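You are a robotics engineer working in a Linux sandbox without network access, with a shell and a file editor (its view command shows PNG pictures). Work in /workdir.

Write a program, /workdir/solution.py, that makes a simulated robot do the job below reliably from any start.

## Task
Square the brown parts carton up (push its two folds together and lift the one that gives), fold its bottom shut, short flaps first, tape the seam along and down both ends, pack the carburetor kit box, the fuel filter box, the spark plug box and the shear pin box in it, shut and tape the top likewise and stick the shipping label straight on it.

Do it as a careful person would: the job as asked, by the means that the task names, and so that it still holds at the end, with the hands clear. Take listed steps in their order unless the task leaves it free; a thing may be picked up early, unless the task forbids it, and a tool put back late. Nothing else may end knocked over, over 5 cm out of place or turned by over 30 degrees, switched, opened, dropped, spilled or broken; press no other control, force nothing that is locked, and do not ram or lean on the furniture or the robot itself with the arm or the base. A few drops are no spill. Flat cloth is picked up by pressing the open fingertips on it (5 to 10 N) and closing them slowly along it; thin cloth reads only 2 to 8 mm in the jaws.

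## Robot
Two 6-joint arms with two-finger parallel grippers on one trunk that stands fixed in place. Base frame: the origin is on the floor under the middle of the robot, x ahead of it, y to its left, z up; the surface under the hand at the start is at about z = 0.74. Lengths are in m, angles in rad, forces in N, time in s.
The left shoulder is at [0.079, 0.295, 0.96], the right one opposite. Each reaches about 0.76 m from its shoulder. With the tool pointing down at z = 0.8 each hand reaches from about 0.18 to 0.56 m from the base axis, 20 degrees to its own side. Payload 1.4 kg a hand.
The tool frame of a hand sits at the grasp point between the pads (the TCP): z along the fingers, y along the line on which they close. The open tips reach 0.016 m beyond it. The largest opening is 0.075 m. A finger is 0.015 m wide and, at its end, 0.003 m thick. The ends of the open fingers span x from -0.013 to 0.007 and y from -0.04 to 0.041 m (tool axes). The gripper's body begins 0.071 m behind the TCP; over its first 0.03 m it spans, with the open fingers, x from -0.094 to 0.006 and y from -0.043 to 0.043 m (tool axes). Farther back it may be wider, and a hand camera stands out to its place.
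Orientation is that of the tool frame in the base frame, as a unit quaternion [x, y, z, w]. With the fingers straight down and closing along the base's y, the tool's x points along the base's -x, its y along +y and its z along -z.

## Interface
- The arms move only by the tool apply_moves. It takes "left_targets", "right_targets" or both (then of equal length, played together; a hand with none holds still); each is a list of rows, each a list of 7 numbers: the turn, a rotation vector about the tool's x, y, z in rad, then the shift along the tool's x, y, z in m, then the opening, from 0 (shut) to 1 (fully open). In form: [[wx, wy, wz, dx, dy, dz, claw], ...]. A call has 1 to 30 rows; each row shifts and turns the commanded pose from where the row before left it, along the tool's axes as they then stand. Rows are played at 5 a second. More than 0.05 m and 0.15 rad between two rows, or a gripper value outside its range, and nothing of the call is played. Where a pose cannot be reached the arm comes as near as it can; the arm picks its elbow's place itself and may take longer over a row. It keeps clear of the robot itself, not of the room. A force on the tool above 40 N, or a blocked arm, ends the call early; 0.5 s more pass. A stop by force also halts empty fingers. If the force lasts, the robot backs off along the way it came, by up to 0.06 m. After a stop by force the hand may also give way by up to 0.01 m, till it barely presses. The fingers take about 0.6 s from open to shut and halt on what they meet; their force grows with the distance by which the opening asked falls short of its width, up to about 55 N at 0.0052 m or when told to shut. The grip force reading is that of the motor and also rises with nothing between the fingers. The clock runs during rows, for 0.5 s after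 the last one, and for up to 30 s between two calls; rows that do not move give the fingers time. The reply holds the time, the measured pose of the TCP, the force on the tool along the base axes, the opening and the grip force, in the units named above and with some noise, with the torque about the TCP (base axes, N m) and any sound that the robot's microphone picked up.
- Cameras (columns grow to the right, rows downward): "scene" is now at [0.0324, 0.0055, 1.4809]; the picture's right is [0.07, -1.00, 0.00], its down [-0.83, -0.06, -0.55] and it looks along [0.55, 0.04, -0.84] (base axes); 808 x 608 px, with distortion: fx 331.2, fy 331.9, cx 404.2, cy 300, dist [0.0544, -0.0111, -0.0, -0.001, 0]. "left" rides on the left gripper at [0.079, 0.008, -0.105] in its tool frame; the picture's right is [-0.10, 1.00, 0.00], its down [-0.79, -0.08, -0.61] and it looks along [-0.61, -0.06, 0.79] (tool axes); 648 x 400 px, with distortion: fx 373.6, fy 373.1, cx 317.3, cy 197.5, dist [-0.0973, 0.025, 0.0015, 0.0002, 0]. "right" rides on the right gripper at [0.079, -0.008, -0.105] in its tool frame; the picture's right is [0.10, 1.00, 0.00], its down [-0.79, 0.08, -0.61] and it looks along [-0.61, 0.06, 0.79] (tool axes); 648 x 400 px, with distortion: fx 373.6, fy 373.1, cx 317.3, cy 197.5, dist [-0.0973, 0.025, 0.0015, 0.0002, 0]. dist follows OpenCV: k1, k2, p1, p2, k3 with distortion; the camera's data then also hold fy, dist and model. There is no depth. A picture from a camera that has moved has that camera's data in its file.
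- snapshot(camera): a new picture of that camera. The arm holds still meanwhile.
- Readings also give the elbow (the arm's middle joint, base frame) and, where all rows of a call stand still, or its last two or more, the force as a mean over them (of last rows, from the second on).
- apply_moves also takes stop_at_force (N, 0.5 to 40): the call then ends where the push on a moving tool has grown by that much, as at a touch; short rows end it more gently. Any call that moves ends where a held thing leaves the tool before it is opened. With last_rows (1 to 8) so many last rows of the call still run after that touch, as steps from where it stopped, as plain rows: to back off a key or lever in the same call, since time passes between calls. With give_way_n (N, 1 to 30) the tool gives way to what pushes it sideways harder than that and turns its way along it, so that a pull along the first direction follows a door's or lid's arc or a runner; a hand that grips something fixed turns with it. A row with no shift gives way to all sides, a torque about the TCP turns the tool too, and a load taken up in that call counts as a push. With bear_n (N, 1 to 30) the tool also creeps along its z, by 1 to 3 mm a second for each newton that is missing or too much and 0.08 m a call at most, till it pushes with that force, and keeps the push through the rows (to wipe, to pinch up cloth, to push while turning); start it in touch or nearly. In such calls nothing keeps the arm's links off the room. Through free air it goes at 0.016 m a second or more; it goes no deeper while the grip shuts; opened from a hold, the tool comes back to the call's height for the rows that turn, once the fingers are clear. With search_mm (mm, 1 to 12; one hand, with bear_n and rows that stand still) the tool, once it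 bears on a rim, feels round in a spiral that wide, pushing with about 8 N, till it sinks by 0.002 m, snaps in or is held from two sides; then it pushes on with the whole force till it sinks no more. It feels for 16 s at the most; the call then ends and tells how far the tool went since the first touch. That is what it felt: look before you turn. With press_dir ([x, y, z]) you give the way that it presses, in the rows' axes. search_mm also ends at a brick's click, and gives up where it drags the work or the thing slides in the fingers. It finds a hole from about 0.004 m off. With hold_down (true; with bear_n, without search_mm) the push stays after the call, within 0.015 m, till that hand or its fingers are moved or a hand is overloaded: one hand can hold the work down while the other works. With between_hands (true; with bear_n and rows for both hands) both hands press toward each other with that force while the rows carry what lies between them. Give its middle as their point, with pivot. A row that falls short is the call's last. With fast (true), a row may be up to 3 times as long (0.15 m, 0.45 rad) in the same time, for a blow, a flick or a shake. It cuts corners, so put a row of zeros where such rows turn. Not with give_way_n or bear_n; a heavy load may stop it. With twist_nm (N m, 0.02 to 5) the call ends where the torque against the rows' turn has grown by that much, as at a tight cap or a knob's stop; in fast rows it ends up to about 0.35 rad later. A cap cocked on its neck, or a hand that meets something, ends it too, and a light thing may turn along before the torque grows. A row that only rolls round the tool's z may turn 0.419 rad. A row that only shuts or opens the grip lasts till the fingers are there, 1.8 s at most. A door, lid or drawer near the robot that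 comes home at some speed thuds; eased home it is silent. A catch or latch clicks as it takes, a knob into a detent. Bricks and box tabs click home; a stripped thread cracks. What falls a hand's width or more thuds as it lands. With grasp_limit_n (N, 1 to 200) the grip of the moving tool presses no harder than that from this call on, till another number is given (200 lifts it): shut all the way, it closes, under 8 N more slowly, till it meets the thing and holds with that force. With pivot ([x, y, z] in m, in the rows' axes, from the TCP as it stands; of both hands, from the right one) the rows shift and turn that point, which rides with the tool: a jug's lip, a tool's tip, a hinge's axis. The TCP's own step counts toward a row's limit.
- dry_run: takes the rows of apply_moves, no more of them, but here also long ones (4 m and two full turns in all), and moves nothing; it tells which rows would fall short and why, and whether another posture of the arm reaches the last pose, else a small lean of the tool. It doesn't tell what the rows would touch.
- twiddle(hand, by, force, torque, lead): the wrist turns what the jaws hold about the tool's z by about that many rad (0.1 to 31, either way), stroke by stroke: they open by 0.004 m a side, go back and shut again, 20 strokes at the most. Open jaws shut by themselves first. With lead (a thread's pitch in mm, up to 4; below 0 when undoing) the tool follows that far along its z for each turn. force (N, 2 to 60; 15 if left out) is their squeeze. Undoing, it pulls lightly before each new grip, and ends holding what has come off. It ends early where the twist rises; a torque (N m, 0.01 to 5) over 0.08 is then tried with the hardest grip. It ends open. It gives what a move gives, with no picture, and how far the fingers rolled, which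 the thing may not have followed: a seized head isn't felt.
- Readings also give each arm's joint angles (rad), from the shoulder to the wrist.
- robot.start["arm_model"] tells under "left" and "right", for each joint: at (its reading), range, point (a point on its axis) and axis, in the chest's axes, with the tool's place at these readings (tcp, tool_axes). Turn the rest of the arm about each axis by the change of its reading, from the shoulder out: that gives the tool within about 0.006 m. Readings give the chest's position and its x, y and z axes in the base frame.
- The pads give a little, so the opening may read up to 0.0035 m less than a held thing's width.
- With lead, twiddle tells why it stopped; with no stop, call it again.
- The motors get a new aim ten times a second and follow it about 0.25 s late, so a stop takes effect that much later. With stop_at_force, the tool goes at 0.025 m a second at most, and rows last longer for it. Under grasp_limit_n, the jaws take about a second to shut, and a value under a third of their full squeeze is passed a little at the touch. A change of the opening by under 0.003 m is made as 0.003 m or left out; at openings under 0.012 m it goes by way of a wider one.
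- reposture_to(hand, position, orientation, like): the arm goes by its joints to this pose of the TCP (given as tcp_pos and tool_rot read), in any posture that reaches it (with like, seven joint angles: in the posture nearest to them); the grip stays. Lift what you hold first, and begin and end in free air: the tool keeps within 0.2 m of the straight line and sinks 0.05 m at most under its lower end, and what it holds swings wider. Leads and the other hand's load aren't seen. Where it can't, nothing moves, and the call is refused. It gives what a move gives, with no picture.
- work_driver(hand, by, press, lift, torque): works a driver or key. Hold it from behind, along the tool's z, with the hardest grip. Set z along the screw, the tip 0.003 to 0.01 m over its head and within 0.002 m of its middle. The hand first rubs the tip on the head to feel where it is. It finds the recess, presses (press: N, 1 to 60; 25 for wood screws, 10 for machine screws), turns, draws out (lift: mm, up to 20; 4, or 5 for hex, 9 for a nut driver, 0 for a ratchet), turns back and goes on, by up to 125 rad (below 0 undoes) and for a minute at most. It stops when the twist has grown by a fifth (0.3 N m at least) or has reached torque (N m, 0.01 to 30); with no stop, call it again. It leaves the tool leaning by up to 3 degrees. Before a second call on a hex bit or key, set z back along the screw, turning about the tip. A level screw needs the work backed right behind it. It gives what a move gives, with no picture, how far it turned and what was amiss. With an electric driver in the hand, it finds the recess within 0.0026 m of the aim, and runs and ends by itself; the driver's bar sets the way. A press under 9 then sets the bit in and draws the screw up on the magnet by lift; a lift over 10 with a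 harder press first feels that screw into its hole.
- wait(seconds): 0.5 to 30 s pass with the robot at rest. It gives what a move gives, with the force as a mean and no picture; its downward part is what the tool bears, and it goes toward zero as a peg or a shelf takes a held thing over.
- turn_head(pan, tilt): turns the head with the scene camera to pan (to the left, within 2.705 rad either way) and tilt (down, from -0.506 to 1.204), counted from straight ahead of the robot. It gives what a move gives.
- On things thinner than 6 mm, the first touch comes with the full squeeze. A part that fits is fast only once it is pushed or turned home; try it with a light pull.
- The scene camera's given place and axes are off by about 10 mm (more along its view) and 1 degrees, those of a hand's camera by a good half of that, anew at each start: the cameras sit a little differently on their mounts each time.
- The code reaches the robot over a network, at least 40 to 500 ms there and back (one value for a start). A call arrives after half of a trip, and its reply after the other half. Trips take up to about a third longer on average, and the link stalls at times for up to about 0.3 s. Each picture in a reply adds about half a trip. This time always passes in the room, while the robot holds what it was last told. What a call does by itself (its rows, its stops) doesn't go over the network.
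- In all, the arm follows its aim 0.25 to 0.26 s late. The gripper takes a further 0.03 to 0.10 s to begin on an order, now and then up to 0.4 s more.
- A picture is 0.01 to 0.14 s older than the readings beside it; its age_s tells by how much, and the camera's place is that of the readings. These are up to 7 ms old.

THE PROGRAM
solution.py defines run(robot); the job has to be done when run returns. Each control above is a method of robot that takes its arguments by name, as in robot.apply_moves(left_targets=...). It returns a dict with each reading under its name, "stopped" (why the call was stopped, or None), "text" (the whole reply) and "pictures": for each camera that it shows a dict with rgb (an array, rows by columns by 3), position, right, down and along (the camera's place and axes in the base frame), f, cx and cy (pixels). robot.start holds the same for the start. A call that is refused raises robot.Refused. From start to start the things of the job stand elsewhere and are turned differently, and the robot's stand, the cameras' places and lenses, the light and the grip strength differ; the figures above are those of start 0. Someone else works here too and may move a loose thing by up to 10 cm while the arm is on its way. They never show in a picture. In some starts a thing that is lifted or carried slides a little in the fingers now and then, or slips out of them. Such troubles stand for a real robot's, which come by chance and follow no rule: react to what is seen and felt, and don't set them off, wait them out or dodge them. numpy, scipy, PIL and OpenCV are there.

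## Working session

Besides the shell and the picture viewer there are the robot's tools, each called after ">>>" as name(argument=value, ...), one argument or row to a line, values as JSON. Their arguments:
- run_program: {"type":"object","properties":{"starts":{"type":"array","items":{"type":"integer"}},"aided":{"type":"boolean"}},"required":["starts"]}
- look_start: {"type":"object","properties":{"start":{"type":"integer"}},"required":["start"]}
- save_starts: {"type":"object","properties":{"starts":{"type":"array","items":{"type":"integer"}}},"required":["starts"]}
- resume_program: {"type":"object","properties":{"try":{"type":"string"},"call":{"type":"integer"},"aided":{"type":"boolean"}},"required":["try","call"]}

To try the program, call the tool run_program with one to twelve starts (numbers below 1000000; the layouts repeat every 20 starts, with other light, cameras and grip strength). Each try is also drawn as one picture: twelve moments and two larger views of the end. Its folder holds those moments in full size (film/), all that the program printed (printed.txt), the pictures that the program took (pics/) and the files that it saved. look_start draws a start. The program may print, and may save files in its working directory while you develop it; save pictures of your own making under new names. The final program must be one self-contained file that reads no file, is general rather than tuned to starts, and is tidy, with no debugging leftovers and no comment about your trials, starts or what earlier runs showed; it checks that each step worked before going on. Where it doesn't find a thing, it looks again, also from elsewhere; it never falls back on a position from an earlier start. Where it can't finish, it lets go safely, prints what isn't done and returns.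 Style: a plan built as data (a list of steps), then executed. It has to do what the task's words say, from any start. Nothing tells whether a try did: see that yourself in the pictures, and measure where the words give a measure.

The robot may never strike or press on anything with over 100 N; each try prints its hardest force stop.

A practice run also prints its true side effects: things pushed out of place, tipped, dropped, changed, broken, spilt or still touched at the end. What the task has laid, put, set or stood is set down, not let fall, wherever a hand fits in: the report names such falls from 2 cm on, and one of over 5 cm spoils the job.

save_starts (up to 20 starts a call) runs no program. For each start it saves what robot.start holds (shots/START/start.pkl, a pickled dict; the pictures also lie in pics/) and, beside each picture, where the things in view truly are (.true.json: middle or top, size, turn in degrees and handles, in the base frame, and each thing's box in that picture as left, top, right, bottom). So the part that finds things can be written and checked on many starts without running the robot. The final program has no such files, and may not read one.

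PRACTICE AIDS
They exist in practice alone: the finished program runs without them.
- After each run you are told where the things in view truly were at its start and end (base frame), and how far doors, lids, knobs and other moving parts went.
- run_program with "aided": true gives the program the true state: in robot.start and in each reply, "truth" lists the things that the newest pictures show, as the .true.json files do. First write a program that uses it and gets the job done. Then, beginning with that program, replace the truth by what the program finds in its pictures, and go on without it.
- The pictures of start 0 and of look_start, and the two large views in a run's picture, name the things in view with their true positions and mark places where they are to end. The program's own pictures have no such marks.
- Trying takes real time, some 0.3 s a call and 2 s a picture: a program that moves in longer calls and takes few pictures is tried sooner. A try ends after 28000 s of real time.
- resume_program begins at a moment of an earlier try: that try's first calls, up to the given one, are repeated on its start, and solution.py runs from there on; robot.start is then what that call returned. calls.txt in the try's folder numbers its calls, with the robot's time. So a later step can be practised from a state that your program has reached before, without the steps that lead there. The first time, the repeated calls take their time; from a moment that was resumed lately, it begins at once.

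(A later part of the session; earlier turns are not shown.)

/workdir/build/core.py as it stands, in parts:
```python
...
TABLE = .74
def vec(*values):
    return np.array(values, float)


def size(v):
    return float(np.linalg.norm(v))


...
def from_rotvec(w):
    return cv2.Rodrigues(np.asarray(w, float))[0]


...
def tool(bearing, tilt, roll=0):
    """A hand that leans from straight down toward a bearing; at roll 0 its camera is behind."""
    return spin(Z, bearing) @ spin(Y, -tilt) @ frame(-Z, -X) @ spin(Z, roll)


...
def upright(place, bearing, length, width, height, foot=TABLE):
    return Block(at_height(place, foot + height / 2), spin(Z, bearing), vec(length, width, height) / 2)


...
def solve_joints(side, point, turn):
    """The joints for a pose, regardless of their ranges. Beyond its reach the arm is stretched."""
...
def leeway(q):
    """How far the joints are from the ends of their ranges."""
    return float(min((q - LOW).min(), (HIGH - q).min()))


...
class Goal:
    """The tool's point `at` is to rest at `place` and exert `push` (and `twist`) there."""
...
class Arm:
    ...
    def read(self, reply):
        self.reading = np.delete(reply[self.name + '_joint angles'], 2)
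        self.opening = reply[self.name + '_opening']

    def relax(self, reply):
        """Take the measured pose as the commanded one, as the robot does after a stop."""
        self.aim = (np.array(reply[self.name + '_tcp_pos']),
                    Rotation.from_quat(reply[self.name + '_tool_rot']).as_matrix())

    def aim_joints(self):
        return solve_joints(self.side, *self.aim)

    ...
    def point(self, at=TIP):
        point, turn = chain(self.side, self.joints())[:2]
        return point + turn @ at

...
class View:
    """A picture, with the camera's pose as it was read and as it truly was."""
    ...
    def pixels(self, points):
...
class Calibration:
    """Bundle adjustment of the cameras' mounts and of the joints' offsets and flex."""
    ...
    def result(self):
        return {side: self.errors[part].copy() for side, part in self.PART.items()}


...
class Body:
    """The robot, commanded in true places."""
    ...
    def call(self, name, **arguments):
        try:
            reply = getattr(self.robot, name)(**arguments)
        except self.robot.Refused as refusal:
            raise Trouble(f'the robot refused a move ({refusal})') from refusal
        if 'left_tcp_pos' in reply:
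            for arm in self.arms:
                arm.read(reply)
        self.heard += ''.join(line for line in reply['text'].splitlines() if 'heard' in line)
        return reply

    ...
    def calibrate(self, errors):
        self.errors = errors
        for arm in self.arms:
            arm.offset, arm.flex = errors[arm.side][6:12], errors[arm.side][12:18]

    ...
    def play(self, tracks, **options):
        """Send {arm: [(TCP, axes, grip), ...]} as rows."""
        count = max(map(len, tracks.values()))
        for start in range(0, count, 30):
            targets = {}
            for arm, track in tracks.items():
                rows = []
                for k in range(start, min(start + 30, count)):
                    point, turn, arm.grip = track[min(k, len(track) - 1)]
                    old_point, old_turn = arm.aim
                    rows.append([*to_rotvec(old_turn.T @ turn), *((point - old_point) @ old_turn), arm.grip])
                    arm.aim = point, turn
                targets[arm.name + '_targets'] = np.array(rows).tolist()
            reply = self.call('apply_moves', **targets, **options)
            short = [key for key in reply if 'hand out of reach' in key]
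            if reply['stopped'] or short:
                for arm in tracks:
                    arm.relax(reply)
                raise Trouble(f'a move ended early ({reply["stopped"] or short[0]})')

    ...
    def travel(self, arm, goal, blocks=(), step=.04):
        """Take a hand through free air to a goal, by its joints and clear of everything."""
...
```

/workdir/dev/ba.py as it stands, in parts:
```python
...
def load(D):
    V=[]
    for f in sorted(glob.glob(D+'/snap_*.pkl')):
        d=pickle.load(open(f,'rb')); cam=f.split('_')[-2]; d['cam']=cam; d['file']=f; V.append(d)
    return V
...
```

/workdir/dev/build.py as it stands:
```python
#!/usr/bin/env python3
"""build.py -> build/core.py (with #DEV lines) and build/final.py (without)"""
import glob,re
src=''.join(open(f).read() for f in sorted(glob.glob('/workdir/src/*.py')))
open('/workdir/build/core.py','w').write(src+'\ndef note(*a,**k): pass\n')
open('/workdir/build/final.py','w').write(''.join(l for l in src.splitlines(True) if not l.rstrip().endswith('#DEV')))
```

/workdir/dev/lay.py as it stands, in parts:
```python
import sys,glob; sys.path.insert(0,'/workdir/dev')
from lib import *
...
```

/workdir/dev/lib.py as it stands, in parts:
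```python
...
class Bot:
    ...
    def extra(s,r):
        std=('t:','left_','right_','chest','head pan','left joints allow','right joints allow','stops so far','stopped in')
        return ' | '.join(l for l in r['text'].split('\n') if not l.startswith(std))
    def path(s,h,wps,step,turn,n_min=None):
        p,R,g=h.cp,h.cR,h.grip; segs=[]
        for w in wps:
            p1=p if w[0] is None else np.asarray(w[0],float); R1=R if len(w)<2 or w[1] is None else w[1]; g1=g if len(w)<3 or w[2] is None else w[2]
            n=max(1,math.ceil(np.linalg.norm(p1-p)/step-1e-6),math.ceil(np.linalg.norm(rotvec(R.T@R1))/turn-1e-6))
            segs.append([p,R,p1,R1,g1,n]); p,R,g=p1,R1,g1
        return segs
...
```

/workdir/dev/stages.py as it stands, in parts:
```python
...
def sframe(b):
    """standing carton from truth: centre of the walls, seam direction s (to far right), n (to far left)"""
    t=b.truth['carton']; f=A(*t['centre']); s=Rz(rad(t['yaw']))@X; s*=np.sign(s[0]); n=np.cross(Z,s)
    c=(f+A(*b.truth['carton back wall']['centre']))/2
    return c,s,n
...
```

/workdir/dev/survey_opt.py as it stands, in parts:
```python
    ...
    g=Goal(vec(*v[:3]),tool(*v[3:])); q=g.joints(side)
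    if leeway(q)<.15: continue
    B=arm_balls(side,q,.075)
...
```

```bash
cd /workdir; sed -i 's/if leeway(q)<.15: continue/if leeway(q)<.15 or q[1]<-.55: continue/' dev/survey_opt.py; python3 dev/survey_opt.py; cat > /tmp/col.py <<'E'
import sys,json,pickle; sys.path[:0]=['/workdir/build']
from core import *
np.set_printoptions(precision=2,suppress=True,linewidth=150)
out={}; tiles=[]
for k in range(20):
    d=pickle.load(open(f'/workdir/shots/{k}/start.pkl','rb')); v=View(d['pictures']['scene']); T=json.load(open(f'/workdir/shots/{k}/pics/000_scene.true.json'))['things']
    g=np.array([(x,y,TABLE) for x in np.linspace(.3,.6,30) for y in np.linspace(-.45,.45,60)]); u=v.pixels(g).astype(int); c=v.rgb[u[:,1],u[:,0]].astype(float)
    sat=np.ptp(c,axis=1)/c.max(1); c=c[(sat<.25)&(c.mean(1)>70)&(c.mean(1)<185)]; grey=np.median(c,0); out.setdefault('grey',[]).append(grey)
    im=(v.rgb/grey).astype(np.float32); hsv=cv2.cvtColor(im,cv2.COLOR_RGB2HSV)
    tiles.append(np.clip(im[190:430,180:640]*128,0,255).astype(np.uint8))
    for t in T:
        n=t['name']
        if 'box' not in t or not(n.endswith('box') or n.endswith('left wall') or 'gun' in n): continue
        l,tp,r,b=t['box']; p=hsv[tp:b,l:r].reshape(-1,3); q=im[tp:b,l:r].reshape(-1,3); m=p[:,1]>.3
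        for nm,mm in ([('gun red',m&((p[:,0]<12)|(p[:,0]>340))),('gun roll',m&(p[:,0]>20)&(p[:,0]<50))] if 'gun' in n else [(n,m)]):
            if mm.sum()>80: h=(p[mm,0]+40)%360-40; out.setdefault(nm,[]).append(np.r_[np.median(h),np.median(p[mm,1:],0),np.median(q[mm],0)])
for n,a in out.items(): a=np.array(a); print(n,len(a),np.median(a,0),a.min(0),a.max(0))
cv2.imwrite('/workdir/pics/a.png',np.vstack([np.hstack(tiles[i:i+4]) for i in (0,4,8,12)])[...,::-1])
E
python3 /tmp/col.py
```

```text
6 1.44
8 1.21
(0.24, -0.26, 0.92, 80, 65, 95) [-0.6   0.28  2.24  1.34  0.6  -0.73]
(0.48, -0.28, 0.97, 50, 15, -50) [ 0.07  0.38  1.35  1.23  1.38 -1.66]
(0.41, -0.12, 0.94, 10, 60, -110) [ 0.82 -0.04  2.55 -0.31  2.12 -1.56]
(0.38, -0.36, 0.94, 10, 70, -20) [-0.42 -0.53  2.82 -0.31  1.02 -0.58]
(0.37, -0.17, 0.92, 10, 70, 15) [ 0.53 -0.42  2.88 -0.52  1.9   0.39]
(0.28, 0.1, 0.91, 15, 70, 55) [ 1.35  0.27  2.3  -0.33  2.55  1.54]
(0.42, -0.04, 0.95, -35, 70, -60) [1.   0.83 1.1  1.32 2.79 0.64]
(0.49, -0.01, 1.04, 85, 60, 85) [0.28 0.7  0.97 0.92 0.63 0.56]
10 1.09
grey 20 [109.5 112.5 112.5] [83. 89. 93.] [156. 149. 138.]
carburetor kit box 19 [221.43   0.62   1.07   0.41   0.61   1.07] [218.5    0.52   0.7    0.27   0.42   0.7 ] [223.79   0.69   1.43   0.6    0.84   1.43]
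fuel filter box 20 [114.47   0.48   0.91   0.49   0.91   0.44] [110.16   0.42   0.74   0.42   0.74   0.39] [127.57   0.51   1.04   0.56   1.04   0.55]
spark plug box 20 [47.48  0.8   1.68  1.68  1.42  0.32] [44.5   0.52  1.35  1.35  1.13  0.26] [57.35  0.83  1.88  1.88  1.68  0.86]
shear pin box 20 [1.95 0.61 1.37 1.37 0.45 0.43] [-5.09  0.45  1.14  1.14  0.31  0.26] [5.87 0.75 1.6  1.6  0.87 0.94]
brown parts carton left wall 20 [31.76  0.44  1.21  1.21  0.95  0.67] [30.31  0.4   1.09  1.09  0.85  0.6 ] [34.36  0.46  1.38  1.38  1.11  0.78]
gun red 9 [4.79 0.69 1.45 1.45 0.51 0.43] [4.43 0.67 1.34 1.34 0.47 0.36] [5.29 0.71 1.85 1.85 0.67 0.56]
gun roll 9 [30.34  0.69  1.06  1.06  0.66  0.32] [28.95  0.66  0.68  0.68  0.44  0.23] [31.61  0.7   1.55  1.55  1.09  0.47]
```

View /workdir/pics/a.png

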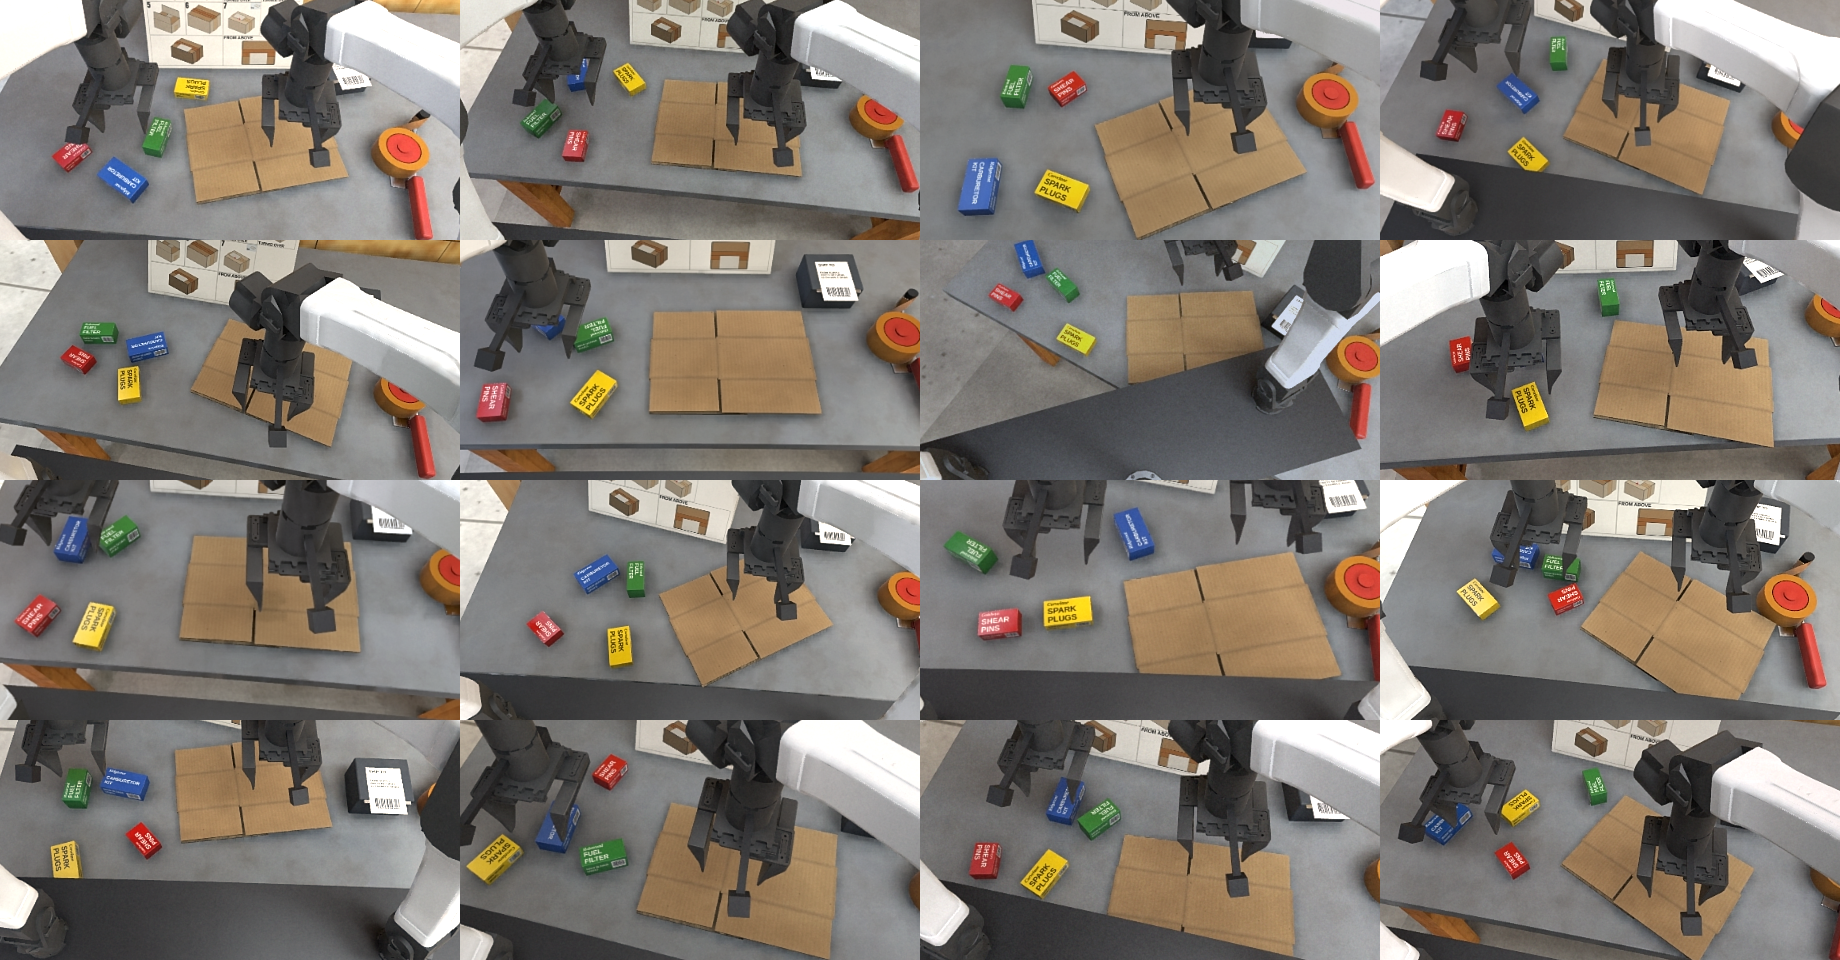

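```bash
cd /workdir; df -h /workdir | tail -1; du -sh runs; ls runs/061_start8/pics | head -8; ls runs/059_start8/pics | head -5; tail -3 runs/059_start8/calls.txt; head -3 runs/059_start8/log.txt | cut -c1-150; cat runs/059_start8/printed.txt | head; python3 -c "
import pickle
d=pickle.load(open('/workdir/runs/061_start8/snap_012_scene_.pkl','rb'))
for t in d['truth']: print({k:v for k,v in t.items() if k not in('box','foot_top_z','moves','shut_open')})" | cut -c1-220
```

```text
/dev/vda        252G  2.4G   79G   3% /
840M	runs
000_left.json
000_left.png
000_right.json
000_right.png
000_scene.json
000_scene.png
002_scene.json
002_scene.png
240 367.7 s snapshot
241 369.4 s apply_moves
242 369.4 s snapshot
resumed /workdir/runs/058_start8/state.pkl 325.3 325.3 0.0
#1 snap scene  C[443,41,869]y151t90 bbf90 fbf90 lbf90 lw87 rbf90 rw87
#2  L 474,106,978 e2,-1,5 F-10,2,-3 o0 R 331,-156,967 e0,-1,-5 F0,2,-2 o75   | C[443,41,869]y151t90 bbf90 fbf90 lbf90 lw87 rbf90 rw87
{'name': 'brown parts carton', 'centre': [0.43, 0.015, 0.742], 'size': [0.21, 0.106, 0.004], 'yaw': -90.0, 'tilt': 0}
{'name': 'carburetor kit box', 'centre': [0.516, 0.378, 0.757], 'size': [0.1, 0.054, 0.034], 'yaw': -5.0, 'tilt': 0}
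{'name': 'brown parts carton inside', 'top': [0.383, 0.015, 0.818], 'size': [0.198, 0.138], 'yaw': -90.0}
{'name': 'fuel filter box', 'centre': [0.53, 0.284, 0.761], 'size': [0.085, 0.042, 0.042], 'yaw': -42.0, 'tilt': 0}
{'name': 'spark plug box', 'centre': [0.313, 0.286, 0.753], 'size': [0.088, 0.05, 0.026], 'yaw': 172.0, 'tilt': 0}
{'name': 'shear pin box', 'centre': [0.327, 0.404, 0.755], 'size': [0.07, 0.045, 0.03], 'yaw': -26.0, 'tilt': 0}
{'name': 'shipping label', 'centre': [0.6, -0.305, 0.815], 'size': [0.076, 0.114, 0.0], 'yaw': -90.0, 'tilt': 0}
{'name': 'red tape gun', 'centre': [0.439, -0.441, 0.769], 'size': [0.307, 0.125, 0.058], 'yaw': 2.0, 'tilt': 0, 'handles': [[0.346, -0.462, 0.769]]}ls: cannot access 'runs/059_start8/pics': No such file or directory
```

```bash
cd /workdir; cat > dev/harness.py <<'E'
"""dev runner: logs every call, saves views with truth, checkpoints before each step"""
import sys,os,pickle,time,traceback,glob,shutil
import numpy as np, cv2
np.set_printoptions(precision=3,suppress=True,linewidth=200)
sys.path.insert(0,'/workdir/build')
import core as C
I=lambda v:','.join(str(int(round(x))) for x in v)
class S: n=0; truth={}; fresh={}; f=None; job=None; step=''; raw=[]; t=0
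def log(*a): print(*a,file=S.f,flush=True)
def fmt(x):
    if isinstance(x,np.ndarray): return '['+(I(x.ravel()*1e3) if abs(x).max()<1.3 else ','.join(f'{v:.1f}' for v in x.ravel()))+']'
    if isinstance(x,float): return f'{x*1e3:.0f}m' if abs(x)<1 else f'{x:.1f}'
    return str(x)
def note(*a): log('    '+' '.join(map(fmt,a)))
def cstr(T):
    out=[]
    for n,t in T.items():
        if n=='carton':
            c=np.array(t['centre'])
            if 'carton back wall' in T: c=(c+T['carton back wall']['centre'])/2
            out.append(f"C[{I(c*1e3)}]y{t['yaw']:.0f}t{t['tilt']}")
        elif 'now' in t and abs(t['now'])>1.5 and 'back wall' not in n and 'right wall' not in n: out.append(f"{''.join(w[0] for w in n.split()[1:])}{t['now']:.0f}")
    return ' '.join(sorted(out))
def take(r):
    if r.get('truth') is not None:
        S.fresh={t['name'].replace('brown parts ',''):t for t in r['truth']}; S.truth.update(S.fresh)
    S.t=r.get('t',S.t)
def patch():
    call,look=C.Body.call,C.Body.look
    def mycall(s,name,**kw):
        S.n+=1; r=call(s,name,**kw); take(r)
        if name=='snapshot': return r
        arms=[a for a in s.arms if a.name+'_targets' in kw]
        S.raw.append((S.n,S.step,[(a.reading,a.aim_joints()) for a in s.arms]))
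        std=('t:','left_','right_','chest','head pan','left joints allow','right joints allow','stops so far','stopped in')
        extra=' / '.join(l for l in r['text'].split('\n') if not l.startswith(std))
        log(f'#{S.n}',*([name] if not arms else []),*[f"{a.name[0].upper()} {I(a.point()*1e3)} e{I((np.array(r[a.name+'_tcp_pos'])-a.aim[0])*1e3)} o{a.opening*1e3:.0f}" for a in arms],(r['stopped'] or '')[:90],extra[:160],'|',cstr(S.fresh))
        return r
    def mylook(s,arm=None,*a,**k):
        v=look(s,arm,*a,**k); name=arm.name if arm else 'scene'; log(f'#{S.n} look {name} |',cstr(S.fresh))
        v.n=S.n; d=dict(v.__dict__); d['rgb']=cv2.imencode('.png',v.rgb)[1]
        pickle.dump(dict(view=d,truth=dict(S.fresh),all=dict(S.truth),step=S.step,errors=s.errors),open(f'v{S.n:03d}_{name}.pkl','wb'))
        return v
    C.Body.call,C.Body.look,C.note=mycall,mylook,note; C.DEV=S
def load_view(f):
    d=pickle.load(open(f,'rb')); v=C.View.__new__(C.View); v.__dict__.update(d['view']); v.rgb=cv2.imdecode(v.rgb,1); v.truth=d['truth']; v.all=d['all']; v.step=d['step']; v.errors=d['errors']; return v
def run(robot,resume=None,stop=None,plan=None,after=None):
    """resume: checkpoint file; stop: index of the first step that is not run"""
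    S.f=open('log.txt','a'); patch(); take(robot.start); first=0; plan=plan or C.PLAN
    shutil.copy('/workdir/build/core.py','core_used.py')
    if resume:
        job,first,S.n,T=pickle.load(open(resume,'rb')); S.truth={**T,**S.truth}; job.body.robot=robot
        old=[a.point() for a in job.body.arms]
        if 'left_tcp_pos' in robot.start:
            for a in job.body.arms: a.read(robot.start)
        log('resumed',resume,S.n,[I((a.point()-p)*1e3) for a,p in zip(job.body.arms,old)],'|',cstr(S.fresh))
    else: job=C.Job(C.Body(robot))
    S.job=job; t0=time.time(); end='done'
    for k in range(first,len(plan)+1):
        job.body.robot=None; pickle.dump((job,k,S.n,S.truth),open(f'ck{k:02d}_{S.n}.pkl','wb')); job.body.robot=robot
        if k==len(plan) or (stop is not None and k>=stop): break
        S.step=plan[k][0]; log(f'== {k} {S.step} (call {S.n}, t {S.t:.0f})')
        try: C.carry_out(job,*plan[k])
        except Exception as e:
            end=f'FAIL {k} {S.step}: {e!r}'; log(end); tb=traceback.format_exc(); log('  @',' < '.join(f'{f.name}:{f.lineno}' for f in traceback.extract_tb(e.__traceback__)[::-1][:5])); break
    try:
        if after and end=='done': after(job)
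    except Exception as e: end=f'FAIL after: {e!r}'; log(end); log('  @',' < '.join(f'{f.name}:{f.lineno}' for f in traceback.extract_tb(e.__traceback__)[::-1][:5]))
    try: job.body.look()
    except Exception: pass
    pickle.dump(S.raw,open('raw.pkl','wb')); log('END',end,f't {S.t:.0f} real {time.time()-t0:.0f}'); print(end)
E
cat > src/60_job.py <<'E'
PARK = {side: Goal(vec(.26, side * .5, 1.03), tool(side * 30, 25), 1) for side in (1, -1)}
SURVEY = [(.24, -.26, .92, 80, 65, 95), (.48, -.28, .97, 50, 15, -50), (.41, -.12, .94, 10, 60, -110),
          (.38, -.36, .94, 10, 70, -20), (.37, -.17, .92, 10, 70, 15), (.28, .10, .91, 15, 70, 55),
          (.42, -.04, .95, -35, 70, -60), (.49, -.01, 1.04, 85, 60, 85)]
UNSEEN = [upright(vec(.55, 0), 0, .6, 1.4, .09), upright(vec(.75, 0), 0, .3, 1.4, .4)]


class Job:
    def __init__(self, body):
        self.body = body


def survey(job):
    body, views = job.body, []
    for arm in body.arms:
        body.travel(arm, PARK[arm.side], UNSEEN)
    for pan, tilt in ((.4, .9), (-.4, .9), (0, .7), (0, 1.)):
        body.call('turn_head', pan=pan, tilt=tilt)
        views.append(body.look())
    for arm in body.arms:
        for x, y, z, bearing, tilt, roll in SURVEY:
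            flip = -arm.side
            body.travel(arm, Goal(vec(x, flip * y, z), tool(flip * bearing, tilt, flip * roll)), UNSEEN)
            body.wait(.5)
            views.append(body.look(arm))
        body.travel(arm, PARK[arm.side], UNSEEN)
    calibration = Calibration(views)
    body.calibrate(calibration.result())
    note(len(calibration.points), np.median(calibration.miss))  #DEV


def carry_out(job, what, step, *arguments):
    step(job, *arguments)


PLAN = [('survey', survey)]
E
python3 dev/build.py; cat > solution.py <<'E'
import sys; sys.path.insert(0,'/workdir/dev')
import harness
def run(robot): harness.run(robot)
E
cat > dev/fake.py <<'E'
"""kinematic stand-in for the robot: checks row limits, no physics"""
import sys,pickle; sys.path[:0]=['/workdir/build','/workdir/dev']
from core import *
class Fake:
    class Refused(Exception): pass
    def __init__(s,k=8):
        s.start=pickle.load(open(f'/workdir/shots/{k}/start.pkl','rb')); s.r=dict(s.start); s.t=0
        s.aim={n:(np.array(s.r[n+'_tcp_pos']),Rotation.from_quat(s.r[n+'_tool_rot']).as_matrix()) for n in('left','right')}
    def reply(s): s.r.update(text='',t=s.t); return dict(s.r)
    def apply_moves(s,**k):
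        for n,side in (('left',1),('right',-1)):
            for r in k.get(n+'_targets',[]):
                r=np.array(r); assert size(r[:3])<=.15 and size(r[3:6])<=.05,r
                p,R=s.aim[n]; s.aim[n]=p,R=p+R@r[3:6],R@from_rotvec(r[:3]); q=solve_joints(side,p,R); assert leeway(q)>-.002,(n,q)
                s.r[n+'_joint angles']=np.insert(q,2,0); s.r[n+'_tcp_pos']=p; s.r[n+'_opening']=r[6]*.075
        s.t+=.5+.2*max(len(k.get(n+'_targets',[])) for n in('left','right')); return s.reply()
    def wait(s,seconds): s.t+=seconds; return s.reply()
    def turn_head(s,**k): return s.reply()
    def snapshot(s,camera): return s.reply()
E
cd /tmp; python3 - <<'E'
import sys,time; sys.path[:0]=['/workdir/dev']
from fake import *
import core
core.Calibration.__init__=lambda s,v:(_ for _ in ()).throw(KeyError())
for k in range(20):
    f=Fake(k); j=Job(Body(f)); t=time.time()
    try: survey(j)
    except KeyError: print(k,round(f.t),round(time.time()-t,1),end=' | ')
E
```

```text
0 70 0.9 | 1 70 0.9 | 2 69 0.9 | 3 70 0.9 | 4 70 0.9 | 5 68 0.9 | 6 68 0.9 | 7 70 0.9 | 8 70 0.9 | 9 69 0.9 | 10 70 0.9 | 11 70 0.9 | 12 70 0.9 | 13 70 0.9 | 14 70 0.9 | 15 70 0.9 | 16 70 0.9 | 17 70 0.9 | 18 70 0.9 | 19 70 0.9 | 
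```

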